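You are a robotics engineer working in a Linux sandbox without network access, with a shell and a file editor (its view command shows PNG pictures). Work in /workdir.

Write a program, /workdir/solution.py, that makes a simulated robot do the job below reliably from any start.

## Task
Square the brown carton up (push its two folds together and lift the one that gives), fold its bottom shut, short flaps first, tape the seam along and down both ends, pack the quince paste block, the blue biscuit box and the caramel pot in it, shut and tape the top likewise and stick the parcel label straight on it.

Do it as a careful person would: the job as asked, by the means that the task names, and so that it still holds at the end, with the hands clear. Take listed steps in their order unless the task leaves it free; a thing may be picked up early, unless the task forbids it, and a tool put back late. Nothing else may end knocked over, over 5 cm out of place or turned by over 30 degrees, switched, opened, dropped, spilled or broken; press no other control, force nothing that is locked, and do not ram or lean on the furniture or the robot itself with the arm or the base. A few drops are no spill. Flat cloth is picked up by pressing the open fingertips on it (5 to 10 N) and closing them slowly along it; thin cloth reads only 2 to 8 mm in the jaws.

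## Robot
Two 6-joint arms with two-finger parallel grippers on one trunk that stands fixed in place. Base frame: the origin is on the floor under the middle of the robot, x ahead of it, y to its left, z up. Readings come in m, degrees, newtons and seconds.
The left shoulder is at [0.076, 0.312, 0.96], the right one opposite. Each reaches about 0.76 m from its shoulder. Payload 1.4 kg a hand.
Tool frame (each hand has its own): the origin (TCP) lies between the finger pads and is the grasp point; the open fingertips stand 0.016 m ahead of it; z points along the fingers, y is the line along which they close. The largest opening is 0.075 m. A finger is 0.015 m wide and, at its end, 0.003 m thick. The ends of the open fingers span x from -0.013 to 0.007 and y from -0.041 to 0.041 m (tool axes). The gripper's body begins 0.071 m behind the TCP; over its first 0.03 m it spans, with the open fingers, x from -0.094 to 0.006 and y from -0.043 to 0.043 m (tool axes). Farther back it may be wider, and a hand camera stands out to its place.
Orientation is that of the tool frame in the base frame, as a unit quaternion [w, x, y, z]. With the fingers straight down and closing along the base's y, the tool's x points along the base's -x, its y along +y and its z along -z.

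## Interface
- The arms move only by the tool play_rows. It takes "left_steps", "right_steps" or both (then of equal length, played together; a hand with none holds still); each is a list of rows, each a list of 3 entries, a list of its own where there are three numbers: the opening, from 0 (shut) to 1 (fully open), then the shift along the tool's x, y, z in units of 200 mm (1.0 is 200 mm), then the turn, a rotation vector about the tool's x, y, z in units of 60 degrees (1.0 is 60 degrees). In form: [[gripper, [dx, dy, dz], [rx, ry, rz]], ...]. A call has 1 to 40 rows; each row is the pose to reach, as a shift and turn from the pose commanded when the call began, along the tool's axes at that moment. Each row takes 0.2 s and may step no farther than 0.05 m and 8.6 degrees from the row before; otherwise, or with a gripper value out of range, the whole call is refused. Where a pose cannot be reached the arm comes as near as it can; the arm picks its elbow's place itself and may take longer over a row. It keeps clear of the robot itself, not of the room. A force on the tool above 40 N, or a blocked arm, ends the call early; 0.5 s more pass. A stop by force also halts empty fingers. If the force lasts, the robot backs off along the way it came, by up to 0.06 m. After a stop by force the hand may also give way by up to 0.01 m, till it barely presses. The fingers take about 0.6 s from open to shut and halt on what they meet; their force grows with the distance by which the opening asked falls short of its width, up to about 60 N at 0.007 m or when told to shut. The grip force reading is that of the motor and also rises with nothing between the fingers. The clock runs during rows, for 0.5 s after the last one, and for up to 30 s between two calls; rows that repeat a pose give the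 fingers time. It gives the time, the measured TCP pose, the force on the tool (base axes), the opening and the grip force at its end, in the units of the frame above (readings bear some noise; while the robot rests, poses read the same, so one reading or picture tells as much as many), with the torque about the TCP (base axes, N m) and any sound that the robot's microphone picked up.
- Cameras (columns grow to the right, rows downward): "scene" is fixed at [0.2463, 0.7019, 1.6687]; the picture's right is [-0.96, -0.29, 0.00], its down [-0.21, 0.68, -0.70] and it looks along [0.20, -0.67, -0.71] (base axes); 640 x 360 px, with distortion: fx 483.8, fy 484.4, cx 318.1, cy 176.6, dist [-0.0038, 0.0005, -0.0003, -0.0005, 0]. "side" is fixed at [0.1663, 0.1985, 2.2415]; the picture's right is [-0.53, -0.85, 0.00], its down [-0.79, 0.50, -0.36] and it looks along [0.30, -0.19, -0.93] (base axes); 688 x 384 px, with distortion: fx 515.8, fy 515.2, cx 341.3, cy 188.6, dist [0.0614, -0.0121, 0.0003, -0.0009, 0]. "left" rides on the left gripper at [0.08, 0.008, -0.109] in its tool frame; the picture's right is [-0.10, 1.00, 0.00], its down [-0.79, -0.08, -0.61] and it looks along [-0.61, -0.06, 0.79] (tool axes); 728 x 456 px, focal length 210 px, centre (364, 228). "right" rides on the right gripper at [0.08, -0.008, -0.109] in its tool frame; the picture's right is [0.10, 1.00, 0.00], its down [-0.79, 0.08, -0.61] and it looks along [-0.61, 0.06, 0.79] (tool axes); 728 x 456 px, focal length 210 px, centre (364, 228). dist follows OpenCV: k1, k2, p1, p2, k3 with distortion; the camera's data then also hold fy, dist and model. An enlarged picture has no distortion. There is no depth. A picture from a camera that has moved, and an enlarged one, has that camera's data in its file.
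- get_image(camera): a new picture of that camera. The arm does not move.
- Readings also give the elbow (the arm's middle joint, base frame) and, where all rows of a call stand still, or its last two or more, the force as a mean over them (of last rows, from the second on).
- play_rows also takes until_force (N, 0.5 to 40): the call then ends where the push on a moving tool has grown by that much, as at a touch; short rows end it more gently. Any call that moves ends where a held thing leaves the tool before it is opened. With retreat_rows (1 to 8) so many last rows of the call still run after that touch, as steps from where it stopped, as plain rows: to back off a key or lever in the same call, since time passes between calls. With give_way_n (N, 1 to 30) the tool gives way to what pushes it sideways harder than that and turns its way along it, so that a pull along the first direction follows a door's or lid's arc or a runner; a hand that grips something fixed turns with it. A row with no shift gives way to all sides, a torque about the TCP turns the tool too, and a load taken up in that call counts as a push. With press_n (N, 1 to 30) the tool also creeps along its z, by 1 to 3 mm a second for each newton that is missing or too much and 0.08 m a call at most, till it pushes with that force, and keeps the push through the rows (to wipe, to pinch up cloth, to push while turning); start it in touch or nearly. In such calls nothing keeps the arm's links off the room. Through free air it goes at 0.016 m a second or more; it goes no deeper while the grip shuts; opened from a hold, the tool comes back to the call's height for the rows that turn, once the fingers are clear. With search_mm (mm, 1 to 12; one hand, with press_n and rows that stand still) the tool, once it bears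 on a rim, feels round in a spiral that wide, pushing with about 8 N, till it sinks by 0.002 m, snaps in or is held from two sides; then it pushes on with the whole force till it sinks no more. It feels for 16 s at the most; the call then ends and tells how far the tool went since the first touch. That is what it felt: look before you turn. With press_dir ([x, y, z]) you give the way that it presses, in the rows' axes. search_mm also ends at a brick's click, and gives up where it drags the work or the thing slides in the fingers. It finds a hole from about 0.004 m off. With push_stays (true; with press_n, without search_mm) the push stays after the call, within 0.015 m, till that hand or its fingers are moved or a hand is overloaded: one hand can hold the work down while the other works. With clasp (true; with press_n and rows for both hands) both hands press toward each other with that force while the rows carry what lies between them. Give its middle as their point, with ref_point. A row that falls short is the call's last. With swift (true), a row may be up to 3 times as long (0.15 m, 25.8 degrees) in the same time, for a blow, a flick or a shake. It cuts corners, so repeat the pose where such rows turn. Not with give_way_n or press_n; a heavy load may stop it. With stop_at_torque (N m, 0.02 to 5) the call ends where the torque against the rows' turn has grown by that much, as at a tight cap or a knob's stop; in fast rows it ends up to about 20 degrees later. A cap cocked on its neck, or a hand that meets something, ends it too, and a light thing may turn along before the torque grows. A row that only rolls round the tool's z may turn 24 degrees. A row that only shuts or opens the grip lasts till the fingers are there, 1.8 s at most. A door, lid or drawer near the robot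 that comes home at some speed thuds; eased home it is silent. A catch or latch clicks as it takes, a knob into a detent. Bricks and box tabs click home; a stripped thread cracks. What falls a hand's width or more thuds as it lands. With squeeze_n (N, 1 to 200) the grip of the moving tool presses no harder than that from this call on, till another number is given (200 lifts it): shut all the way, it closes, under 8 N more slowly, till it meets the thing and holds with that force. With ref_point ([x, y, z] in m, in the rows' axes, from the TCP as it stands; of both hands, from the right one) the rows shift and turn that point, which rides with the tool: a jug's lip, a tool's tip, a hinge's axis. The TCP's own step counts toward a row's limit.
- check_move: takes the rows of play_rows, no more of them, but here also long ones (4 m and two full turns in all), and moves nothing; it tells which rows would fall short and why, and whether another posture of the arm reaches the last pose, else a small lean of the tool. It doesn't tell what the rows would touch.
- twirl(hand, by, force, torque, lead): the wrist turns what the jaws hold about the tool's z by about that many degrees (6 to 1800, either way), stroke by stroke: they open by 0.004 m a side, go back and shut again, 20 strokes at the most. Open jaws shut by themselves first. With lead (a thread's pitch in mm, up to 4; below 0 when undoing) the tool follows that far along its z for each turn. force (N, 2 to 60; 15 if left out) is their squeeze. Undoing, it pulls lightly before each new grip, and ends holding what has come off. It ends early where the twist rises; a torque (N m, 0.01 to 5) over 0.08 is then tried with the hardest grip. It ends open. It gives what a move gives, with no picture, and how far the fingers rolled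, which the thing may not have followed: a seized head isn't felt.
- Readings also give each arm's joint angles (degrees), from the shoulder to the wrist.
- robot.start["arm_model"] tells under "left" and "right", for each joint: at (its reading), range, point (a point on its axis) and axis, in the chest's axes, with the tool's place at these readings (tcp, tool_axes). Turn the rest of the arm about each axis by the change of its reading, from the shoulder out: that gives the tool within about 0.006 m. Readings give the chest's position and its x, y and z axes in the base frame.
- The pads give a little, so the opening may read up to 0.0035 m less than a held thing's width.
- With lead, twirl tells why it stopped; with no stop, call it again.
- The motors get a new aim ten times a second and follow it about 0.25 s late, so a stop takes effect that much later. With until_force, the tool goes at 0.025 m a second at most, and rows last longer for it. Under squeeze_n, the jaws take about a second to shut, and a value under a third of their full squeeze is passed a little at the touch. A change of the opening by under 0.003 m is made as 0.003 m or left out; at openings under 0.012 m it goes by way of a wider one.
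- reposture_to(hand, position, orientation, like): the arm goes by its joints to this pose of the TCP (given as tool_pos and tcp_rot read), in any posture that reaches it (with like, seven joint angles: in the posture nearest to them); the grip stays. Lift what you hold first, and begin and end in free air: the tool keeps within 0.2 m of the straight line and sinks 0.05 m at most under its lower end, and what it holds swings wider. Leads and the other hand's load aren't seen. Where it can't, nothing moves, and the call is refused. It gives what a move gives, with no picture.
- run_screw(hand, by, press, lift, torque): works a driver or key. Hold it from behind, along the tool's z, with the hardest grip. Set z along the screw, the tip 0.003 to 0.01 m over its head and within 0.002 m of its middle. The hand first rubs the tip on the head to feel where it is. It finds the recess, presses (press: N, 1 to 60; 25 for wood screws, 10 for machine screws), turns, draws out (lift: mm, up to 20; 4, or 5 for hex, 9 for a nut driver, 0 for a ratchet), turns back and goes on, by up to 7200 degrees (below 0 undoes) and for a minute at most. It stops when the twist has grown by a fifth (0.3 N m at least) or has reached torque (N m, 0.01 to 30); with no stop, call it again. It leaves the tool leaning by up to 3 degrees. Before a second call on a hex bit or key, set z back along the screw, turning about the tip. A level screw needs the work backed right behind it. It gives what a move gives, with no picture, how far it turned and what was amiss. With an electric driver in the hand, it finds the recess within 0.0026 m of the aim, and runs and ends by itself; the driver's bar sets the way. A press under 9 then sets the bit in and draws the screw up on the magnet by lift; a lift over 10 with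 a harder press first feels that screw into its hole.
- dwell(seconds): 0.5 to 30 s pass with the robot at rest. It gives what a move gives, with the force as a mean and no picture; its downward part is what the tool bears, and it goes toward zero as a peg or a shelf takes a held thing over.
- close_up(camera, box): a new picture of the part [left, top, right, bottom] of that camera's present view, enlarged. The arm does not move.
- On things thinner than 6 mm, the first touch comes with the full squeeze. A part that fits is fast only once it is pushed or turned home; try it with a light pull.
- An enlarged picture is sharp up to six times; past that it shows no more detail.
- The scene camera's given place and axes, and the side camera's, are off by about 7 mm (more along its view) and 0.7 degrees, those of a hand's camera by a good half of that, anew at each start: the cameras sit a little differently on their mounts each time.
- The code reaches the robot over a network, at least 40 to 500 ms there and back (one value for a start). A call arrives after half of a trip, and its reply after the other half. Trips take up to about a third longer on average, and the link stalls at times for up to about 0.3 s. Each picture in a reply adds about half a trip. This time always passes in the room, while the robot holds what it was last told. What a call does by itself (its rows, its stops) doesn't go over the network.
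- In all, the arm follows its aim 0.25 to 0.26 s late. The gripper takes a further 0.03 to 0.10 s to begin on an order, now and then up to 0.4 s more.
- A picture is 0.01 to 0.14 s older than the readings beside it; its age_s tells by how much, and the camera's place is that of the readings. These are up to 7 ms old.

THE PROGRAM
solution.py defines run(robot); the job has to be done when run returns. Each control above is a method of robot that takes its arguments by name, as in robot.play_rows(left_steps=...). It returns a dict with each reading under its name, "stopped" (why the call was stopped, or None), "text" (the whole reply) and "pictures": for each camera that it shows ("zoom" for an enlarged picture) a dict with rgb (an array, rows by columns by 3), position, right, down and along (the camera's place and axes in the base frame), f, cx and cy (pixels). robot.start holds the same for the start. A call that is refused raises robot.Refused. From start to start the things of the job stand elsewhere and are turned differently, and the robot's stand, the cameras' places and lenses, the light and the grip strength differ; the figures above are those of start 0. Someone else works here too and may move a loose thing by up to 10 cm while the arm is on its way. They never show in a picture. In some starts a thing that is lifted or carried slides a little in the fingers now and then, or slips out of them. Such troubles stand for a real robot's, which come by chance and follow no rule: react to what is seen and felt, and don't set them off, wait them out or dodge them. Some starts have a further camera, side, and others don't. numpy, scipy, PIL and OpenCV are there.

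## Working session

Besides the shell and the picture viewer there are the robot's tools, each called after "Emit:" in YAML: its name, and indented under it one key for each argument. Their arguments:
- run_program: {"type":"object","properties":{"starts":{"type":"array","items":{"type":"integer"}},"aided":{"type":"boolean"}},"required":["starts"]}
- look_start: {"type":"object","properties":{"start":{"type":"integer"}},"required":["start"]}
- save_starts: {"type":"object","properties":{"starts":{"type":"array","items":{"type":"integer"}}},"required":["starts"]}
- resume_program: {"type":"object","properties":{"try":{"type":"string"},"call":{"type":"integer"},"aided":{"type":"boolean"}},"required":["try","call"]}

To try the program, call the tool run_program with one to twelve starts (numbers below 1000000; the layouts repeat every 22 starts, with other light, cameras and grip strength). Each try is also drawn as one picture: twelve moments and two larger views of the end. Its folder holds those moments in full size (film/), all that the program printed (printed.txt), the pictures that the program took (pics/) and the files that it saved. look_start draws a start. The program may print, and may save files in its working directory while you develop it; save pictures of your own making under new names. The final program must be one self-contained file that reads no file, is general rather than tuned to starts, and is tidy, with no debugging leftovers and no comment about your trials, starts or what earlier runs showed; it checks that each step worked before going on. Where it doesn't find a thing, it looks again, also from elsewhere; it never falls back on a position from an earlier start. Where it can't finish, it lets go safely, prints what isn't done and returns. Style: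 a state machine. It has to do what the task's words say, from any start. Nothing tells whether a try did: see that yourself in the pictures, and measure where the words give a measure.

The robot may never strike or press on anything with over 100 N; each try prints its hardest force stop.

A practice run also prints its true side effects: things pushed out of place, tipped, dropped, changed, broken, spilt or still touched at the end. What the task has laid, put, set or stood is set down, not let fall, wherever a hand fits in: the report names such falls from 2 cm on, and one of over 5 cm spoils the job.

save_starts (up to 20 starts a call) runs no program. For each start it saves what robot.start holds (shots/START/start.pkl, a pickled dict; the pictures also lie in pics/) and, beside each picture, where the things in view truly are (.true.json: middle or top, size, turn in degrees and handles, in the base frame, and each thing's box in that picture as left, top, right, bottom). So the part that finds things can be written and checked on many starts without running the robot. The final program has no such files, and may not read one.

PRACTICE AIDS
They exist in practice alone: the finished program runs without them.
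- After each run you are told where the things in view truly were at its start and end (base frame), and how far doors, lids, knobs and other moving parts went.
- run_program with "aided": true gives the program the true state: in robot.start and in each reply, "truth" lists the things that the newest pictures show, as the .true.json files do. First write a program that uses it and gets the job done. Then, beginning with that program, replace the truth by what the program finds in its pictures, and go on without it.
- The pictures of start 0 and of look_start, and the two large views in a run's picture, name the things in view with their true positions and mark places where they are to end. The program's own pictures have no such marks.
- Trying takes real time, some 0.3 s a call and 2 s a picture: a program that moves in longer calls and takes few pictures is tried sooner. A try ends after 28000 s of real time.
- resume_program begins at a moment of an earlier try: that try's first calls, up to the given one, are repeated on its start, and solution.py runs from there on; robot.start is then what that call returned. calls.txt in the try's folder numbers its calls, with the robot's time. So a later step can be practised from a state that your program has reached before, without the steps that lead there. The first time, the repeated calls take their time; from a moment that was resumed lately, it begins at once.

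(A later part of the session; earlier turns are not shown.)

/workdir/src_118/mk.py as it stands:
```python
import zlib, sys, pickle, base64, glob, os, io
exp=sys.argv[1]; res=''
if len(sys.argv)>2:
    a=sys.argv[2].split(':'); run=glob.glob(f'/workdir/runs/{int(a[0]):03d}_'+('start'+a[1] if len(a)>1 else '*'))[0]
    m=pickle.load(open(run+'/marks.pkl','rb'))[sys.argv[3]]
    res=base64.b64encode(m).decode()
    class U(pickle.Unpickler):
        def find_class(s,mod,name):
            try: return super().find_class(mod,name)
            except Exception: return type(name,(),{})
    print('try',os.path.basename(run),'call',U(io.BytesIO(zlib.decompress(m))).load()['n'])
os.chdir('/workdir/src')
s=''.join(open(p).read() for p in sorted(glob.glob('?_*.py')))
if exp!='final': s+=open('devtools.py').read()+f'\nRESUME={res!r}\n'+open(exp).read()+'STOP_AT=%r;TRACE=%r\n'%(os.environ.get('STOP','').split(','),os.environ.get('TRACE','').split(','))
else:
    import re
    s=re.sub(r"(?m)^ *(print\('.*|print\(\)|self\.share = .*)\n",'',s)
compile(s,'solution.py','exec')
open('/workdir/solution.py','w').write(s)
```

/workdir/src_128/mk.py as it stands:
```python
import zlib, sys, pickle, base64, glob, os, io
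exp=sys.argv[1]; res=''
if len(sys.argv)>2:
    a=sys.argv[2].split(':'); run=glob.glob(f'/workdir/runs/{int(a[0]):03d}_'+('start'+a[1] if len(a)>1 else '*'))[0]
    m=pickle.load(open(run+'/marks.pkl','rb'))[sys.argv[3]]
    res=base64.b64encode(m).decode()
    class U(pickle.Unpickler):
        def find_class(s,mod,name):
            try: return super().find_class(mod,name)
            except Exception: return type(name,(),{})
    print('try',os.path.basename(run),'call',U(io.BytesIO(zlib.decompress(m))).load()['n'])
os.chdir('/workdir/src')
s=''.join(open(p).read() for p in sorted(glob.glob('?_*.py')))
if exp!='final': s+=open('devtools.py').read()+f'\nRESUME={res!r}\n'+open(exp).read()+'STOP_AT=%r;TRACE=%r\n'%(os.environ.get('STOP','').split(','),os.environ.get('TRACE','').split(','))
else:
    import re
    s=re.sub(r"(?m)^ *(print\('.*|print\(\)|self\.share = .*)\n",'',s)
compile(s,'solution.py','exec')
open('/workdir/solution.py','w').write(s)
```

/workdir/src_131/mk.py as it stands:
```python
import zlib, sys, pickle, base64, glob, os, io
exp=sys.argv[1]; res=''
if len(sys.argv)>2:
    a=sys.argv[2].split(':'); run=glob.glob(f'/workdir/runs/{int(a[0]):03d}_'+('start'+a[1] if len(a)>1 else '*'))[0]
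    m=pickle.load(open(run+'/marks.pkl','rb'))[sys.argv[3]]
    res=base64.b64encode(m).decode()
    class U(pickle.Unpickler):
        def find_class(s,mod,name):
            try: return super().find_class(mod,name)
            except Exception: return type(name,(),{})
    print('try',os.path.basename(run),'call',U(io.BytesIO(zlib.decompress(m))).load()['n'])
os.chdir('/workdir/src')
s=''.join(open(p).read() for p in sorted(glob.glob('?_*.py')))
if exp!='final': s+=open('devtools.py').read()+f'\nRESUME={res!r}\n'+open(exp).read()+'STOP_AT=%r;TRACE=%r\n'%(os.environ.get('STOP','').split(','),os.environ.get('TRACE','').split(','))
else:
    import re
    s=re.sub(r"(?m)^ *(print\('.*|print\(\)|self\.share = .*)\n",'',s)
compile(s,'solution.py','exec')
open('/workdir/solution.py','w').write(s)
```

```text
truly, at the end (base frame, m): brown carton middle [0.505, -0.102, 0.792], turned -9.0 degrees; quince paste block middle [0.519, -0.179, 0.806], turned 171.0 degrees; brown carton inside top [0.494, -0.173, 0.748], turned -9.0 degrees; blue biscuit box middle [0.522, -0.179, 0.768], turned 171.0 degrees; caramel pot middle [0.433, -0.167, 0.771], turned -25.0 degrees; parcel label middle [0.499, -0.143, 0.845], turned -98.0 degrees; brown carton left top flap middle [0.424, -0.162, 0.839], turned to 89.9 degrees (shut 90.0, open 0.0); brown carton back top flap middle [0.488, -0.208, 0.843], turned to 90.2 degrees (shut 90.0, open 0.0); brown carton back wall middle [0.483, -0.244, 0.792], turned to 89.8 degrees (shut 90.0, open 0.0); brown carton left wall middle [0.388, -0.156, 0.792], turned to 90.2 degrees (shut 90.0, open 0.0); brown carton front top flap middle [0.5, -0.137, 0.843], turned to 90.2 degrees (shut 90.0, open 0.0); brown carton right top flap middle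 [0.564, -0.183, 0.839], turned to 89.9 degrees (shut 90.0, open 0.0); brown carton left bottom flap middle [0.424, -0.162, 0.745], turned to 89.7 degrees (shut 90.0, open 0.0); brown carton back bottom flap middle [0.488, -0.208, 0.742], turned to 90.0 degrees (shut 90.0, open 0.0); brown carton right wall middle [0.6, -0.189, 0.792], turned to 90.2 degrees (shut 90.0, open 0.0); brown carton front bottom flap middle [0.5, -0.137, 0.742], turned to 90.0 degrees (shut 90.0, open 0.0)
truly, parts that move: brown carton left bottom flap turns from 90 (shut) to 0 (open) degrees: 0 at the start, 0 to 117.7 on the way, 89.7 at the end; brown carton front bottom flap turns from 90 (shut) to 0 (open) degrees: 0 at the start, 0 to 90.4 on the way, 90 at the end; brown carton back bottom flap turns from 90 (shut) to 0 (open) degrees: 0 at the start, -11.7 to 90.4 on the way, 90 at the end; brown carton left wall turns from 90 (shut) to 0 (open) degrees: 2 at the start, 2 to 135 on the way, 90.2 at the end; brown carton right bottom flap turns from 90 (shut) to 0 (open) degrees: -0 at the start, -0 to 117.4 on the way, 89.7 at the end; brown carton back wall turns from 90 (shut) to 0 (open) degrees: 178 at the start, 45 to 178 on the way, 89.8 at the end; brown carton right wall turns from 90 (shut) to 0 (open) degrees: 2 at the start, 2 to 135 on the way, 90.2 at the end; brown carton left top flap turns from 90 (shut) to 0 (open) degrees: 0 at the start, -72.8 to 117.4 on the way, 89.9 at the end
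smooth run 20 8

start 155: the program ran to its end; ended at 874 s after 525 calls; force stops 0; side effects: none; picture: runs/132_start155/film.png
truly, at the start (base frame, m): brown carton middle [0.447, -0.064, 0.742], turned -113.0 degrees; quince paste block middle [0.468, 0.321, 0.758], turned 143.0 degrees; brown carton inside top [0.406, -0.047, 0.813], turned -113.0 degrees; blue biscuit box middle [0.396, 0.164, 0.761], turned 11.0 degrees; caramel pot middle [0.505, 0.212, 0.764], turned -101.0 degrees; parcel label middle [0.624, 0.188, 0.815], turned -119.0 degrees; brown carton back bottom flap middle [0.313, -0.159, 0.751], turned to 0.0 degrees (shut 90.0, open 0.0); brown carton front bottom flap middle [0.368, -0.03, 0.742], turned to 0.0 degrees (shut 90.0, open 0.0); brown carton right bottom flap middle [0.302, -0.193, 0.744], turned to -0.0 degrees (shut 90.0, open 0.0); brown carton left bottom flap middle [0.385, 0.0, 0.748], turned to 0.0 degrees (shut 90.0, open 0.0); brown carton back wall middle [0.392, -0.193, 0.751], turned to 178.0 degrees (shut 90.0, open 0.0); brown carton right wall middle [0.378, -0.225, 0.744], turned to 2.0 degrees (shut 90.0, open 0.0); brown carton left wall middle [0.461, -0.032, 0.748], turned to 2.0 degrees (shut 90.0, open 0.0); brown carton back top flap middle [0.471, -0.227, 0.751], turned to 0.0 degrees (shut 90.0, open 0.0); brown carton right top flap middle [0.454, -0.258, 0.744], turned to -0.0 degrees (shut 90.0, open 0.0); brown carton front top flap middle [0.527, -0.098, 0.742], turned to 0.0 degrees (shut 90.0, open 0.0)
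truly, at the end (base frame, m): brown carton middle [0.506, -0.104, 0.792], turned -9.0 degrees; quince paste block middle [0.517, -0.177, 0.806], turned -8.0 degrees; brown carton inside top [0.495, -0.175, 0.748], turned -9.0 degrees; blue biscuit box middle [0.525, -0.181, 0.768], turned -8.0 degrees; caramel pot middle [0.431, -0.167, 0.771], turned 176.0 degrees; parcel label middle [0.505, -0.152, 0.845], turned -98.0 degrees; brown carton left top flap middle [0.425, -0.164, 0.839], turned to 89.9 degrees (shut 90.0, open 0.0); brown carton back top flap middle [0.49, -0.211, 0.843], turned to 90.2 degrees (shut 90.0, open 0.0); brown carton left wall middle [0.39, -0.159, 0.792], turned to 89.6 degrees (shut 90.0, open 0.0); brown carton back wall middle [0.485, -0.246, 0.792], turned to 90.4 degrees (shut 90.0, open 0.0); brown carton front top flap middle [0.5, -0.139, 0.843], turned to 90.2 degrees (shut 90.0, open 0.0); brown carton right top flap middle [0.566, -0.186, 0.839], turned to 89.9 degrees (shut 90.0, open 0.0); brown carton left bottom flap middle [0.425, -0.164, 0.745], turned to 89.7 degrees (shut 90.0, open 0.0); brown carton back bottom flap middle [0.49, -0.211, 0.742], turned to 90.0 degrees (shut 90.0, open 0.0); label feeder middle [0.647, 0.176, 0.777], turned -119.0 degrees; red tape gun middle [0.529, -0.507, 0.769], turned 9.0 degrees
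truly, parts that move: brown carton back bottom flap turns from 90 (shut) to 0 (open) degrees: 0 at the start, -12.4 to 90.4 on the way, 90 at the end; brown carton front bottom flap turns from 90 (shut) to 0 (open) degrees: 0 at the start, -2.8 to 90.4 on the way, 90 at the end; brown carton right bottom flap turns from 90 (shut) to 0 (open) degrees: -0 at the start, -0 to 117.2 on the way, 89.7 at the end; brown carton left bottom flap turns from 90 (shut) to 0 (open) degrees: 0 at the start, 0 to 117.8 on the way, 89.7 at the end; brown carton back wall turns from 90 (shut) to 0 (open) degrees: 178 at the start, 45 to 178 on the way, 90.4 at the end; brown carton right wall turns from 90 (shut) to 0 (open) degrees: 2 at the start, 2 to 135 on the way, 89.6 at the end; brown carton left wall turns from 90 (shut) to 0 (open) degrees: 2 at the start, 2 to 135 on the way, 89.6 at the end; brown carton back top flap turns from 90 (shut) to 0 (open) degrees: 0 at the start, -15.2 to 90.4 on the way, 90.2 at the end
smooth run 20 8

start 156: the program ran to its end; ended at 1225 s after 574 calls; force stops 0; side effects: none; picture: runs/132_start156/film.png
truly, at the start (base frame, m): brown carton middle [0.492, -0.266, 0.742], turned -84.0 degrees; quince paste block middle [0.4, -0.07, 0.758], turned 143.0 degrees; brown carton inside top [0.448, -0.271, 0.813], turned -84.0 degrees; blue biscuit box middle [0.526, 0.034, 0.761], turned -80.0 degrees; caramel pot middle [0.39, 0.123, 0.764], turned -27.0 degrees; parcel label middle [0.659, -0.113, 0.815], turned -70.0 degrees; brown carton left bottom flap middle [0.407, -0.24, 0.748], turned to 0.0 degrees (shut 90.0, open 0.0); brown carton front bottom flap middle [0.407, -0.275, 0.742], turned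 to 0.0 degrees (shut 90.0, open 0.0); brown carton back bottom flap middle [0.422, -0.415, 0.751], turned to 0.0 degrees (shut 90.0, open 0.0); brown carton left wall middle [0.488, -0.231, 0.748], turned to 2.0 degrees (shut 90.0, open 0.0); brown carton right bottom flap middle [0.43, -0.449, 0.744], turned to -0.0 degrees (shut 90.0, open 0.0); brown carton back wall middle [0.508, -0.405, 0.751], turned to 178.0 degrees (shut 90.0, open 0.0); brown carton right wall middle [0.512, -0.44, 0.744], turned to 2.0 degrees (shut 90.0, open 0.0); brown carton left top flap middle [0.57, -0.222, 0.748], turned to 0.0 degrees (shut 90.0, open 0.0); brown carton front top flap middle [0.578, -0.256, 0.742], turned to 0.0 degrees (shut 90.0, open 0.0); brown carton back top flap middle [0.594, -0.395, 0.751], turned to 0.0 degrees (shut 90.0, open 0.0)
truly, at the end (base frame, m): brown carton middle [0.506, -0.155, 0.792], turned -15.0 degrees; quince paste block middle [0.517, -0.232, 0.807], turned -15.0 degrees; brown carton inside top [0.488, -0.224, 0.748], turned -15.0 degrees; blue biscuit box middle [0.517, -0.231, 0.768], turned 166.0 degrees; caramel pot middle [0.423, -0.213, 0.771], turned -72.0 degrees; parcel label middle [0.497, -0.198, 0.846], turned -105.0 degrees; brown carton left top flap middle [0.419, -0.206, 0.839], turned to 89.9 degrees (shut 90.0, open 0.0); brown carton back top flap middle [0.479, -0.259, 0.843], turned to 90.2 degrees (shut 90.0, open 0.0); brown carton left wall middle [0.385, -0.197, 0.792], turned to 89.7 degrees (shut 90.0, open 0.0); brown carton back wall middle [0.47, -0.294, 0.792], turned to 90.3 degrees (shut 90.0, open 0.0); brown carton front top flap middle [0.497, -0.189, 0.843], turned to 90.2 degrees (shut 90.0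, open 0.0); brown carton right top flap middle [0.557, -0.242, 0.839], turned to 89.9 degrees (shut 90.0, open 0.0); brown carton left bottom flap middle [0.419, -0.206, 0.745], turned to 89.7 degrees (shut 90.0, open 0.0); brown carton back bottom flap middle [0.479, -0.259, 0.742], turned to 90.0 degrees (shut 90.0, open 0.0); brown carton right wall middle [0.591, -0.251, 0.792], turned to 89.7 degrees (shut 90.0, open 0.0); brown carton front bottom flap middle [0.497, -0.189, 0.742], turned to 90.0 degrees (shut 90.0, open 0.0)
truly, parts that move: brown carton left bottom flap turns from 90 (shut) to 0 (open) degrees: 0 at the start, 0 to 117.8 on the way, 89.7 at the end; brown carton front bottom flap turns from 90 (shut) to 0 (open) degrees: 0 at the start, 0 to 90.4 on the way, 90 at the end; brown carton back bottom flap turns from 90 (shut) to 0 (open) degrees: 0 at the start, -12.7 to 90.4 on the way, 90 at the end; brown carton left wall turns from 90 (shut) to 0 (open) degrees: 2 at the start, 2 to 135 on the way, 89.7 at the end; brown carton right bottom flap turns from 90 (shut) to 0 (open) degrees: -0 at the start, -0 to 117.6 on the way, 89.7 at the end; brown carton back wall turns from 90 (shut) to 0 (open) degrees: 178 at the start, 45 to 178 on the way, 90.3 at the end; brown carton right wall turns from 90 (shut) to 0 (open) degrees: 2 at the start, 2 to 135 on the way, 89.7 at the end; brown carton left top flap turns from 90 (shut) to 0 (open) degrees: 0 at the start, -79.1 to 117.6 on the way, 89.9 at the end
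smooth run 22 8

start 157: the program ran to its end; ended at 1132 s after 615 calls; force stops 0; side effects: none; picture: runs/132_start157/film.png
truly, at the start (base frame, m): brown carton middle [0.483, -0.252, 0.742], turned -97.0 degrees; quince paste block middle [0.457, 0.197, 0.758], turned 27.0 degrees; brown carton inside top [0.439, -0.246, 0.813], turned -97.0 degrees; blue biscuit box middle [0.495, -0.01, 0.761], turned 64.0 degrees; caramel pot middle [0.577, 0.13, 0.764], turned 35.0 degrees; parcel label middle [0.755, 0.008, 0.815], turned -111.0 degrees; brown carton front bottom flap middle [0.397, -0.241, 0.742], turned to 0.0 degrees (shut 90.0, open 0.0); brown carton left bottom flap middle [0.406, -0.207, 0.748], turned to 0.0 degrees (shut 90.0, open 0.0); brown carton back bottom flap middle [0.38, -0.38, 0.751], turned to 0.0 degrees (shut 90.0, open 0.0); brown carton left wall middle [0.487, -0.217, 0.748], turned to 2.0 degrees (shut 90.0, open 0.0); brown carton right bottom flap middle [0.38, -0.415, 0.744], turned to -0.0 degrees (shut 90.0, open 0.0); brown carton back wall middle [0.466, -0.391, 0.751], turned to 178.0 degrees (shut 90.0, open 0.0); brown carton right wall middle [0.462, -0.426, 0.744], turned to 2.0 degrees (shut 90.0, open 0.0); brown carton left top flap middle [0.569, -0.227, 0.748], turned to 0.0 degrees (shut 90.0, open 0.0); brown carton front top flap middle [0.569, -0.262, 0.742], turned to 0.0 degrees (shut 90.0, open 0.0); brown carton back top flap middle [0.552, -0.401, 0.751], turned to 0.0 degrees (shut 90.0, open 0.0)
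truly, at the end (base frame, m): brown carton middle [0.498, -0.102, 0.792], turned -10.0 degrees; quince paste block middle [0.507, -0.177, 0.806], turned 171.0 degrees; blue biscuit box middle [0.512, -0.177, 0.767], turned 170.0 degrees; caramel pot middle [0.422, -0.165, 0.771], turned 130.0 degrees; parcel label middle [0.487, -0.149, 0.845], turned -100.0 degrees; brown carton left top flap middle [0.416, -0.161, 0.839], turned to 89.9 degrees (shut 90.0, open 0.0); brown carton back top flap middle [0.48, -0.208, 0.843], turned to 90.2 degrees (shut 90.0, open 0.0); brown carton back wall middle [0.474, -0.243, 0.792], turned to 89.9 degrees (shut 90.0, open 0.0); brown carton left wall middle [0.38, -0.155, 0.792], turned to 90.1 degrees (shut 90.0, open 0.0); brown carton front top flap middle [0.492, -0.137, 0.843], turned to 90.3 degrees (shut 90.0, open 0.0); brown carton right top flap middle [0.556, -0.184, 0.839], turned to 89.9 degrees (shut 90.0, open 0.0); brown carton left bottom flap middle [0.416, -0.161, 0.745], turned to 89.7 degrees (shut 90.0, open 0.0); brown carton back bottom flap middle [0.48, -0.208, 0.742], turned to 90.0 degrees (shut 90.0, open 0.0); brown carton right wall middle [0.591, -0.19, 0.792], turned to 90.1 degrees (shut 90.0, open 0.0); brown carton front bottom flap middle [0.492, -0.137, 0.742], turned to 90.0 degrees (shut 90.0, open 0.0)
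truly, parts that move: brown carton front bottom flap turns from 90 (shut) to 0 (open) degrees: 0 at the start, -0.8 to 90.4 on the way, 90 at the end; brown carton left bottom flap turns from 90 (shut) to 0 (open) degrees: 0 at the start, 0 to 117.3 on the way, 89.7 at the end; brown carton back bottom flap turns from 90 (shut) to 0 (open) degrees: 0 at the start, -12.6 to 90.4 on the way, 90 at the end; brown carton left wall turns from 90 (shut) to 0 (open) degrees: 2 at the start, 2 to 135 on the way, 90.1 at the end; brown carton right bottom flap turns from 90 (shut) to 0 (open) degrees: -0 at the start, -0 to 117.8 on the way, 89.7 at the end; brown carton back wall turns from 90 (shut) to 0 (open) degrees: 178 at the start, 45 to 178 on the way, 89.9 at the end; brown carton right wall turns from 90 (shut) to 0 (open) degrees: 2 at the start, 2 to 135 on the way, 90.1 at the end; brown carton left top flap turns from 90 (shut) to 0 (open) degrees: 0 at the start, -77.2 to 117.4 on the way, 89.9 at the end
smooth run 20 8
```

```bash
cd /workdir/src; python3 mk.py final; python3 lint.py; diff /workdir/solution.py /workdir/solution_131.py && echo same; wc -l /workdir/solution.py; ls /workdir/runs | tail -3
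```

```text
unused globals []
attrs only stored []
lines 2641 longest 183 over140 25 triple 0
never loaded []
same
2641 /workdir/solution.py
132_start155
132_start156
132_start157
```

Emit:
run_program:
  starts: [158,159,160,161,162,163,164,165,166,167,168,169]

```text
start 158: the program ran to its end; ended at 941 s after 577 calls; force stops 0; side effects: none; picture: runs/133_start158/film.png
truly, at the start (base frame, m): brown carton middle [0.501, -0.182, 0.742], turned -92.0 degrees; quince paste block middle [0.415, 0.153, 0.758], turned 79.0 degrees; brown carton inside top [0.457, -0.181, 0.813], turned -92.0 degrees; blue biscuit box middle [0.528, 0.059, 0.761], turned 1.0 degrees; caramel pot middle [0.717, 0.164, 0.764], turned 160.0 degrees; parcel label middle [0.702, -0.113, 0.815], turned -79.0 degrees; brown carton left bottom flap middle [0.42, -0.145, 0.748], turned to 0.0 degrees (shut 90.0, open 0.0); brown carton front bottom flap middle [0.415, -0.18, 0.742], turned to 0.0 degrees (shut 90.0, open 0.0); brown carton left wall middle [0.502, -0.147, 0.748], turned to 2.0 degrees (shut 90.0, open 0.0); brown carton back bottom flap middle [0.411, -0.32, 0.751], turned to 0.0 degrees (shut 90.0, open 0.0); brown carton back wall middle [0.497, -0.322, 0.751], turned to 178.0 degrees (shut 90.0, open 0.0); brown carton left top flap middle [0.584, -0.149, 0.748], turned to 0.0 degrees (shut 90.0, open 0.0); brown carton front top flap middle [0.587, -0.184, 0.742], turned to 0.0 degrees (shut 90.0, open 0.0); brown carton back top flap middle [0.584, -0.324, 0.751], turned to 0.0 degrees (shut 90.0, open 0.0); label feeder middle [0.728, -0.108, 0.777], turned -79.0 degrees
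truly, at the end (base frame, m): brown carton middle [0.494, -0.121, 0.792], turned -10.0 degrees; quince paste block middle [0.499, -0.196, 0.806], turned 170.0 degrees; brown carton inside top [0.482, -0.192, 0.748], turned -10.0 degrees; blue biscuit box middle [0.508, -0.199, 0.767], turned 170.0 degrees; caramel pot middle [0.423, -0.182, 0.771], turned 74.0 degrees; parcel label middle [0.489, -0.166, 0.845], turned -100.0 degrees; brown carton left top flap middle [0.412, -0.18, 0.839], turned to 89.9 degrees (shut 90.0, open 0.0); brown carton back top flap middle [0.476, -0.227, 0.843], turned to 90.2 degrees (shut 90.0, open 0.0); brown carton left wall middle [0.377, -0.173, 0.792], turned to 89.9 degrees (shut 90.0, open 0.0); brown carton back wall middle [0.469, -0.263, 0.792], turned to 90.1 degrees (shut 90.0, open 0.0); brown carton front top flap middle [0.488, -0.156, 0.843], turned to 90.2 degrees (shut 90.0, open 0.0); brown carton right top flap middle [0.552, -0.204, 0.839], turned to 89.9 degrees (shut 90.0, open 0.0); brown carton left bottom flap middle [0.412, -0.18, 0.745], turned to 89.7 degrees (shut 90.0, open 0.0); brown carton back bottom flap middle [0.476, -0.227, 0.742], turned to 90.0 degrees (shut 90.0, open 0.0); brown carton right wall middle [0.587, -0.21, 0.792], turned to 89.9 degrees (shut 90.0, open 0.0); brown carton front bottom flap middle [0.488, -0.156, 0.742], turned to 90.0 degrees (shut 90.0, open 0.0)
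truly, parts that move: brown carton left bottom flap turns from 90 (shut) to 0 (open) degrees: 0 at the start, 0 to 111.1 on the way, 89.7 at the end; brown carton front bottom flap turns from 90 (shut) to 0 (open) degrees: 0 at the start, -0.2 to 90.4 on the way, 90 at the end; brown carton left wall turns from 90 (shut) to 0 (open) degrees: 2 at the start, 2 to 135 on the way, 89.9 at the end; brown carton back bottom flap turns from 90 (shut) to 0 (open) degrees: 0 at the start, -12.9 to 90.4 on the way, 90 at the end; brown carton back wall turns from 90 (shut) to 0 (open) degrees: 178 at the start, 45 to 178 on the way, 90.1 at the end; brown carton left top flap turns from 90 (shut) to 0 (open) degrees: 0 at the start, -73.3 to 117.6 on the way, 89.9 at the end; brown carton front top flap turns from 90 (shut) to 0 (open) degrees: 0 at the start, -21.7 to 90.4 on the way, 90.2 at the end; brown carton back top flap turns from 90 (shut) to 0 (open) degrees: 0 at the start, -15.6 to 90.4 on the way, 90.2 at the end
first_flaps: a short flap doesn't go down
The job is done.

start 159: the program ran to its end; ended at 1204 s after 768 calls; force stops 0; side effects: none; picture: runs/133_start159/film.png
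truly, at the start (base frame, m): brown carton middle [0.452, -0.273, 0.742], turned -72.0 degrees; quince paste block middle [0.382, -0.014, 0.758], turned -116.0 degrees; brown carton inside top [0.409, -0.287, 0.813], turned -72.0 degrees; blue biscuit box middle [0.452, 0.155, 0.761], turned -137.0 degrees; caramel pot middle [0.536, 0.048, 0.764], turned -176.0 degrees; parcel label middle [0.684, -0.047, 0.815], turned -108.0 degrees; brown carton left bottom flap middle [0.362, -0.266, 0.748], turned to 0.0 degrees (shut 90.0, open 0.0); brown carton front bottom flap middle [0.37, -0.3, 0.742], turned to 0.0 degrees (shut 90.0, open 0.0); brown carton left wall middle [0.441, -0.24, 0.748], turned to 2.0 degrees (shut 90.0, open 0.0); brown carton back bottom flap middle [0.413, -0.433, 0.751], turned to 0.0 degrees (shut 90.0, open 0.0); brown carton left top flap middle [0.519, -0.214, 0.748], turned to 0.0 degrees (shut 90.0, open 0.0); brown carton front top flap middle [0.534, -0.246, 0.742], turned to 0.0 degrees (shut 90.0, open 0.0); brown carton back wall middle [0.495, -0.406, 0.751], turned to 178.0 degrees (shut 90.0, open 0.0); brown carton back top flap middle [0.577, -0.379, 0.751], turned to 0.0 degrees (shut 90.0, open 0.0)
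truly, at the end (base frame, m): brown carton middle [0.506, -0.108, 0.792], turned -10.0 degrees; quince paste block middle [0.512, -0.181, 0.806], turned 171.0 degrees; brown carton inside top [0.494, -0.179, 0.748], turned -10.0 degrees; blue biscuit box middle [0.518, -0.186, 0.767], turned -9.0 degrees; caramel pot middle [0.429, -0.173, 0.771], turned 84.0 degrees; parcel label middle [0.5, -0.151, 0.845], turned -99.0 degrees; brown carton left top flap middle [0.424, -0.167, 0.839], turned to 89.9 degrees (shut 90.0, open 0.0); brown carton back top flap middle [0.488, -0.214, 0.843], turned to 90.2 degrees (shut 90.0, open 0.0); brown carton back wall middle [0.482, -0.25, 0.792], turned to 90.2 degrees (shut 90.0, open 0.0); brown carton left wall middle [0.388, -0.161, 0.792], turned to 89.8 degrees (shut 90.0, open 0.0); brown carton front top flap middle [0.5, -0.143, 0.843], turned to 90.2 degrees (shut 90.0, open 0.0); brown carton right top flap middle [0.564, -0.191, 0.839], turned to 89.9 degrees (shut 90.0, open 0.0); brown carton left bottom flap middle [0.424, -0.167, 0.745], turned to 89.7 degrees (shut 90.0, open 0.0); brown carton back bottom flap middle [0.488, -0.214, 0.742], turned to 90.0 degrees (shut 90.0, open 0.0); brown carton right wall middle [0.599, -0.197, 0.792], turned to 89.8 degrees (shut 90.0, open 0.0); brown carton front bottom flap middle [0.5, -0.143, 0.742], turned to 90.0 degrees (shut 90.0, open 0.0)
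truly, parts that move: brown carton left bottom flap turns from 90 (shut) to 0 (open) degrees: 0 at the start, 0 to 117.3 on the way, 89.7 at the end; brown carton front bottom flap turns from 90 (shut) to 0 (open) degrees: 0 at the start, -1.3 to 90.4 on the way, 90 at the end; brown carton left wall turns from 90 (shut) to 0 (open) degrees: 2 at the start, 2 to 135 on the way, 89.8 at the end; brown carton back bottom flap turns from 90 (shut) to 0 (open) degrees: 0 at the start, -11.8 to 90.4 on the way, 90 at the end; brown carton left top flap turns from 90 (shut) to 0 (open) degrees: 0 at the start, -76 to 117.6 on the way, 89.9 at the end; brown carton front top flap turns from 90 (shut) to 0 (open) degrees: 0 at the start, -22.3 to 90.4 on the way, 90.2 at the end; brown carton back wall turns from 90 (shut) to 0 (open) degrees: 178 at the start, 45 to 178 on the way, 90.2 at the end; brown carton back top flap turns from 90 (shut) to 0 (open) degrees: 0 at the start, -17 to 90.4 on the way, 90.2 at the end
pack: the caramel pot can't be taken where it is
pack: the caramel pot can't be taken where it is
pack: the caramel pot can't be taken where it is
The job is done.

start 160: the program ran to its end; ended at 1043 s after 526 calls; force stops 0; side effects: none; picture: runs/133_start160/film.png
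truly, at the start (base frame, m): brown carton middle [0.489, -0.178, 0.742], turned -119.0 degrees; quince paste block middle [0.386, 0.178, 0.758], turned -8.0 degrees; brown carton inside top [0.45, -0.156, 0.813], turned -119.0 degrees; blue biscuit box middle [0.517, 0.248, 0.761], turned 111.0 degrees; caramel pot middle [0.55, 0.028, 0.764], turned -96.0 degrees; parcel label middle [0.678, 0.137, 0.815], turned -62.0 degrees; brown carton back bottom flap middle [0.345, -0.258, 0.751], turned to 0.0 degrees (shut 90.0, open 0.0); brown carton front bottom flap middle [0.413, -0.136, 0.742], turned to 0.0 degrees (shut 90.0, open 0.0); brown carton left bottom flap middle [0.434, -0.107, 0.748], turned to 0.0 degrees (shut 90.0, open 0.0); brown carton back wall middle [0.421, -0.3, 0.751], turned to 178.0 degrees (shut 90.0, open 0.0); brown carton left wall middle [0.506, -0.147, 0.748], turned to 2.0 degrees (shut 90.0, open 0.0); brown carton back top flap middle [0.496, -0.342, 0.751], turned to 0.0 degrees (shut 90.0, open 0.0); brown carton front top flap middle [0.564, -0.22, 0.742], turned to 0.0 degrees (shut 90.0, open 0.0); brown carton left top flap middle [0.578, -0.188, 0.748], turned to 0.0 degrees (shut 90.0, open 0.0); red tape gun middle [0.579, -0.483, 0.769], turned 14.0 degrees
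truly, at the end (base frame, m): brown carton middle [0.502, -0.104, 0.792], turned -9.0 degrees; quince paste block middle [0.513, -0.182, 0.806], turned 171.0 degrees; blue biscuit box middle [0.521, -0.182, 0.768], turned 171.0 degrees; caramel pot middle [0.427, -0.171, 0.771], turned -135.0 degrees; parcel label middle [0.498, -0.146, 0.845], turned -99.0 degrees; brown carton left top flap middle [0.421, -0.164, 0.839], turned to 89.9 degrees (shut 90.0, open 0.0); brown carton back top flap middle [0.486, -0.211, 0.843], turned to 90.2 degrees (shut 90.0, open 0.0); brown carton back wall middle [0.48, -0.246, 0.792], turned to 90.3 degrees (shut 90.0, open 0.0); brown carton left wall middle [0.386, -0.159, 0.792], turned to 89.7 degrees (shut 90.0, open 0.0); brown carton front top flap middle [0.497, -0.14, 0.843], turned to 90.2 degrees (shut 90.0, open 0.0); brown carton right top flap middle [0.562, -0.186, 0.839], turned to 89.9 degrees (shut 90.0, open 0.0); brown carton left bottom flap middle [0.421, -0.164, 0.745], turned to 89.7 degrees (shut 90.0, open 0.0); brown carton back bottom flap middle [0.486, -0.211, 0.742], turned to 90.0 degrees (shut 90.0, open 0.0); brown carton right wall middle [0.597, -0.192, 0.792], turned to 89.7 degrees (shut 90.0, open 0.0); brown carton front bottom flap middle [0.497, -0.14, 0.742], turned to 90.0 degrees (shut 90.0, open 0.0); brown carton right bottom flap middle [0.562, -0.186, 0.745], turned to 89.7 degrees (shut 90.0, open 0.0)
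truly, parts that move: brown carton back bottom flap turns from 90 (shut) to 0 (open) degrees: 0 at the start, -12.5 to 90.4 on the way, 90 at the end; brown carton front bottom flap turns from 90 (shut) to 0 (open) degrees: 0 at the start, -0.9 to 90.4 on the way, 90 at the end; brown carton left bottom flap turns from 90 (shut) to 0 (open) degrees: 0 at the start, 0 to 117.8 on the way, 89.7 at the end; brown carton back wall turns from 90 (shut) to 0 (open) degrees: 178 at the start, 45 to 178 on the way, 90.3 at the end; brown carton left wall turns from 90 (shut) to 0 (open) degrees: 2 at the start, 2 to 135 on the way, 89.7 at the end; brown carton back top flap turns from 90 (shut) to 0 (open) degrees: 0 at the start, -16.9 to 90.4 on the way, 90.2 at the end; brown carton front top flap turns from 90 (shut) to 0 (open) degrees: 0 at the start, -22.4 to 90.4 on the way, 90.2 at the end; brown carton left top flap turns from 90 (shut) to 0 (open) degrees: 0 at the start, -74.4 to 117.6 on the way, 89.9 at the end
The job is done.

start 161: the program ran to its end; ended at 1081 s after 623 calls; force stops 0; side effects: none; picture: runs/133_start161/film.png
truly, at the start (base frame, m): brown carton middle [0.415, -0.142, 0.742], turned -82.0 degrees; quince paste block middle [0.509, 0.036, 0.758], turned -140.0 degrees; brown carton inside top [0.371, -0.148, 0.813], turned -82.0 degrees; blue biscuit box middle [0.568, 0.183, 0.761], turned -59.0 degrees; caramel pot middle [0.398, 0.159, 0.764], turned 95.0 degrees; parcel label middle [0.699, 0.11, 0.815], turned -101.0 degrees; brown carton left bottom flap middle [0.329, -0.118, 0.748], turned to 0.0 degrees (shut 90.0, open 0.0); brown carton front bottom flap middle [0.33, -0.153, 0.742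], turned to 0.0 degrees (shut 90.0, open 0.0); brown carton left wall middle [0.411, -0.107, 0.748], turned to 2.0 degrees (shut 90.0, open 0.0); brown carton back bottom flap middle [0.348, -0.292, 0.751], turned to 0.0 degrees (shut 90.0, open 0.0); brown carton left top flap middle [0.492, -0.096, 0.748], turned to 0.0 degrees (shut 90.0, open 0.0); brown carton front top flap middle [0.501, -0.13, 0.742], turned to 0.0 degrees (shut 90.0, open 0.0); brown carton back wall middle [0.434, -0.28, 0.751], turned to 178.0 degrees (shut 90.0, open 0.0); brown carton right wall middle [0.439, -0.315, 0.744], turned to 2.0 degrees (shut 90.0, open 0.0); brown carton back top flap middle [0.52, -0.269, 0.751], turned to 0.0 degrees (shut 90.0, open 0.0)
truly, at the end (base frame, m): brown carton middle [0.49, -0.166, 0.792], turned -17.0 degrees; quince paste block middle [0.486, -0.241, 0.806], turned -17.0 degrees; blue biscuit box middle [0.497, -0.243, 0.768], turned 163.0 degrees; caramel pot middle [0.408, -0.218, 0.771], turned 122.0 degrees; parcel label middle [0.478, -0.211, 0.845], turned -107.0 degrees; brown carton back top flap middle [0.458, -0.269, 0.843], turned to 90.2 degrees (shut 90.0, open 0.0); brown carton left top flap middle [0.401, -0.213, 0.839], turned to 89.9 degrees (shut 90.0, open 0.0); brown carton back wall middle [0.447, -0.303, 0.792], turned to 90.0 degrees (shut 90.0, open 0.0); brown carton front top flap middle [0.48, -0.2, 0.843], turned to 90.2 degrees (shut 90.0, open 0.0); brown carton left wall middle [0.367, -0.203, 0.792], turned to 90.0 degrees (shut 90.0, open 0.0); brown carton right top flap middle [0.537, -0.256, 0.839], turned to 89.9 degrees (shut 90.0, open 0.0); brown carton left bottom flap middle [0.401, -0.213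, 0.745], turned to 89.7 degrees (shut 90.0, open 0.0); brown carton back bottom flap middle [0.458, -0.269, 0.742], turned to 90.0 degrees (shut 90.0, open 0.0); brown carton right wall middle [0.571, -0.267, 0.792], turned to 90.0 degrees (shut 90.0, open 0.0); brown carton front bottom flap middle [0.48, -0.2, 0.742], turned to 90.0 degrees (shut 90.0, open 0.0); brown carton right bottom flap middle [0.537, -0.256, 0.745], turned to 89.7 degrees (shut 90.0, open 0.0)
truly, parts that move: brown carton left bottom flap turns from 90 (shut) to 0 (open) degrees: 0 at the start, 0 to 117.9 on the way, 89.7 at the end; brown carton front bottom flap turns from 90 (shut) to 0 (open) degrees: 0 at the start, -1.4 to 90.4 on the way, 90 at the end; brown carton left wall turns from 90 (shut) to 0 (open) degrees: 2 at the start, 2 to 135 on the way, 90 at the end; brown carton back bottom flap turns from 90 (shut) to 0 (open) degrees: 0 at the start, -12.1 to 90.4 on the way, 90 at the end; brown carton left top flap turns from 90 (shut) to 0 (open) degrees: 0 at the start, -80.8 to 117 on the way, 89.9 at the end; brown carton front top flap turns from 90 (shut) to 0 (open) degrees: 0 at the start, -17.4 to 90.3 on the way, 90.2 at the end; brown carton back wall turns from 90 (shut) to 0 (open) degrees: 178 at the start, 45 to 178 on the way, 90 at the end; brown carton right wall turns from 90 (shut) to 0 (open) degrees: 2 at the start, 2 to 135 on the way, 90 at the end
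pack: stopped in row 6 (left hand): the held thing left the tool; the commanded pose is now the measured one
pack: stopped in row 7 (left hand): the held thing left the tool; the commanded pose is now the measured one
The job is done.

start 162: the program ran to its end; ended at 1444 s after 745 calls; force stops 0; side effects: none; picture: runs/133_start162/film.png
truly, at the start (base frame, m): brown carton middle [0.541, -0.153, 0.742], turned -90.0 degrees; quince paste block middle [0.768, 0.151, 0.758], turned 88.0 degrees; brown carton inside top [0.496, -0.153, 0.813], turned -90.0 degrees; blue biscuit box middle [0.496, 0.056, 0.761], turned -56.0 degrees; caramel pot middle [0.485, 0.167, 0.764], turned -101.0 degrees; parcel label middle [0.756, -0.034, 0.815], turned -100.0 degrees; brown carton left bottom flap middle [0.458, -0.118, 0.748], turned to 0.0 degrees (shut 90.0, open 0.0); brown carton front bottom flap middle [0.454, -0.153, 0.742], turned to 0.0 degrees (shut 90.0, open 0.0); brown carton back bottom flap middle [0.455, -0.293, 0.751], turned to 0.0 degrees (shut 90.0, open 0.0); brown carton left wall middle [0.541, -0.118, 0.748], turned to 2.0 degrees (shut 90.0, open 0.0); brown carton back wall middle [0.541, -0.293, 0.751], turned to 178.0 degrees (shut 90.0, open 0.0); brown carton left top flap middle [0.623, -0.117, 0.748], turned to 0.0 degrees (shut 90.0, open 0.0); brown carton front top flap middle [0.627, -0.152, 0.742], turned to 0.0 degrees (shut 90.0, open 0.0)
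truly, at the end (base frame, m): brown carton middle [0.223, -0.382, 0.145], turned 62.0 degrees; quince paste block middle [0.509, 0.246, 0.758], turned -180.0 degrees; blue biscuit box middle [0.59, 0.338, 0.761], turned -60.0 degrees; caramel pot middle [0.433, 0.337, 0.764], turned 4.0 degrees; parcel label middle [0.756, -0.034, 0.815], turned -100.0 degrees
truly, parts that move: brown carton left bottom flap turns from 90 (shut) to 0 (open) degrees: 0 at the start, -0.1 to 117.6 on the way, 89 at the end; brown carton front bottom flap turns from 90 (shut) to 0 (open) degrees: 0 at the start, -1.3 to 90.4 on the way, 80.3 at the end; brown carton back bottom flap turns from 90 (shut) to 0 (open) degrees: 0 at the start, -11.6 to 90.3 on the way, 52.8 at the end; brown carton left wall turns from 90 (shut) to 0 (open) degrees: 2 at the start, 2 to 135 on the way, 90.1 at the end; brown carton back wall turns from 90 (shut) to 0 (open) degrees: 178 at the start, 45 to 178 on the way, 89.9 at the end; brown carton left top flap turns from 90 (shut) to 0 (open) degrees: 0 at the start, 0 to 5.4 on the way, 1.2 at the end; brown carton front top flap turns from 90 (shut) to 0 (open) degrees: 0 at the start, -1.3 to 4.5 on the way, 1.3 at the end; brown carton back top flap turns from 90 (shut) to 0 (open) degrees: 0 at the start, -3.1 to 2.4 on the way, 1.3 at the end
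tape: the tape doesn't stick
tape: the tape doesn't stick
tape: the tape doesn't stick
tape: the carton gives way under the roller
inspect: the carton is not to be seen
inspect: the carton is not to be seen
inspect: the carton is not to be seen
inspect: the carton is not to be seen
inspect: the carton is not to be seen
inspect: the carton is not to be seen
Given up at 'inspect'. Not done: bottom taped, caramel pot packed, biscuit box packed, quince paste block packed, top taped, labelled.

start 163: the program ran to its end; ended at 1223 s after 655 calls; force stops 0; side effects: none; picture: runs/133_start163/film.png
truly, at the start (base frame, m): brown carton middle [0.526, -0.291, 0.742], turned -65.0 degrees; quince paste block middle [0.567, -0.072, 0.758], turned 159.0 degrees; brown carton inside top [0.485, -0.31, 0.813], turned -65.0 degrees; blue biscuit box middle [0.532, 0.201, 0.761], turned -177.0 degrees; caramel pot middle [0.506, 0.053, 0.764], turned 170.0 degrees; parcel label middle [0.722, 0.013, 0.815], turned -65.0 degrees; brown carton left bottom flap middle [0.436, -0.294, 0.748], turned to 0.0 degrees (shut 90.0, open 0.0); brown carton front bottom flap middle [0.448, -0.328, 0.742], turned to 0.0 degrees (shut 90.0, open 0.0); brown carton left wall middle [0.511, -0.259, 0.748], turned to 2.0 degrees (shut 90.0, open 0.0); brown carton left top flap middle [0.585, -0.224, 0.748], turned to 0.0 degrees (shut 90.0, open 0.0); brown carton back bottom flap middle [0.507, -0.454, 0.751], turned to 0.0 degrees (shut 90.0, open 0.0); brown carton front top flap middle [0.604, -0.254, 0.742], turned to 0.0 degrees (shut 90.0, open 0.0); brown carton back wall middle [0.585, -0.418, 0.751], turned to 178.0 degrees (shut 90.0, open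 0.0); brown carton back top flap middle [0.663, -0.381, 0.751], turned to 0.0 degrees (shut 90.0, open 0.0)
truly, at the end (base frame, m): brown carton middle [0.514, -0.141, 0.792], turned -14.0 degrees; quince paste block middle [0.512, -0.214, 0.806], turned -14.0 degrees; brown carton inside top [0.497, -0.21, 0.748], turned -14.0 degrees; blue biscuit box middle [0.538, -0.222, 0.769], turned -14.0 degrees; caramel pot middle [0.436, -0.197, 0.771], turned 125.0 degrees; parcel label middle [0.506, -0.186, 0.845], turned -104.0 degrees; brown carton left top flap middle [0.428, -0.193, 0.839], turned to 89.9 degrees (shut 90.0, open 0.0); brown carton back top flap middle [0.488, -0.246, 0.843], turned to 90.2 degrees (shut 90.0, open 0.0); brown carton left wall middle [0.393, -0.184, 0.792], turned to 89.9 degrees (shut 90.0, open 0.0); brown carton back wall middle [0.479, -0.28, 0.792], turned to 90.1 degrees (shut 90.0, open 0.0); brown carton front top flap middle [0.506, -0.175, 0.843], turned to 90.2 degrees (shut 90.0, open 0.0); brown carton right top flap middle [0.566, -0.228, 0.839], turned to 89.9 degrees (shut 90.0, open 0.0); brown carton left bottom flap middle [0.428, -0.193, 0.745], turned to 89.7 degrees (shut 90.0, open 0.0); brown carton back bottom flap middle [0.488, -0.246, 0.742], turned to 90.0 degrees (shut 90.0, open 0.0); brown carton right wall middle [0.6, -0.237, 0.792], turned to 89.9 degrees (shut 90.0, open 0.0); brown carton front bottom flap middle [0.506, -0.175, 0.742], turned to 90.0 degrees (shut 90.0, open 0.0)
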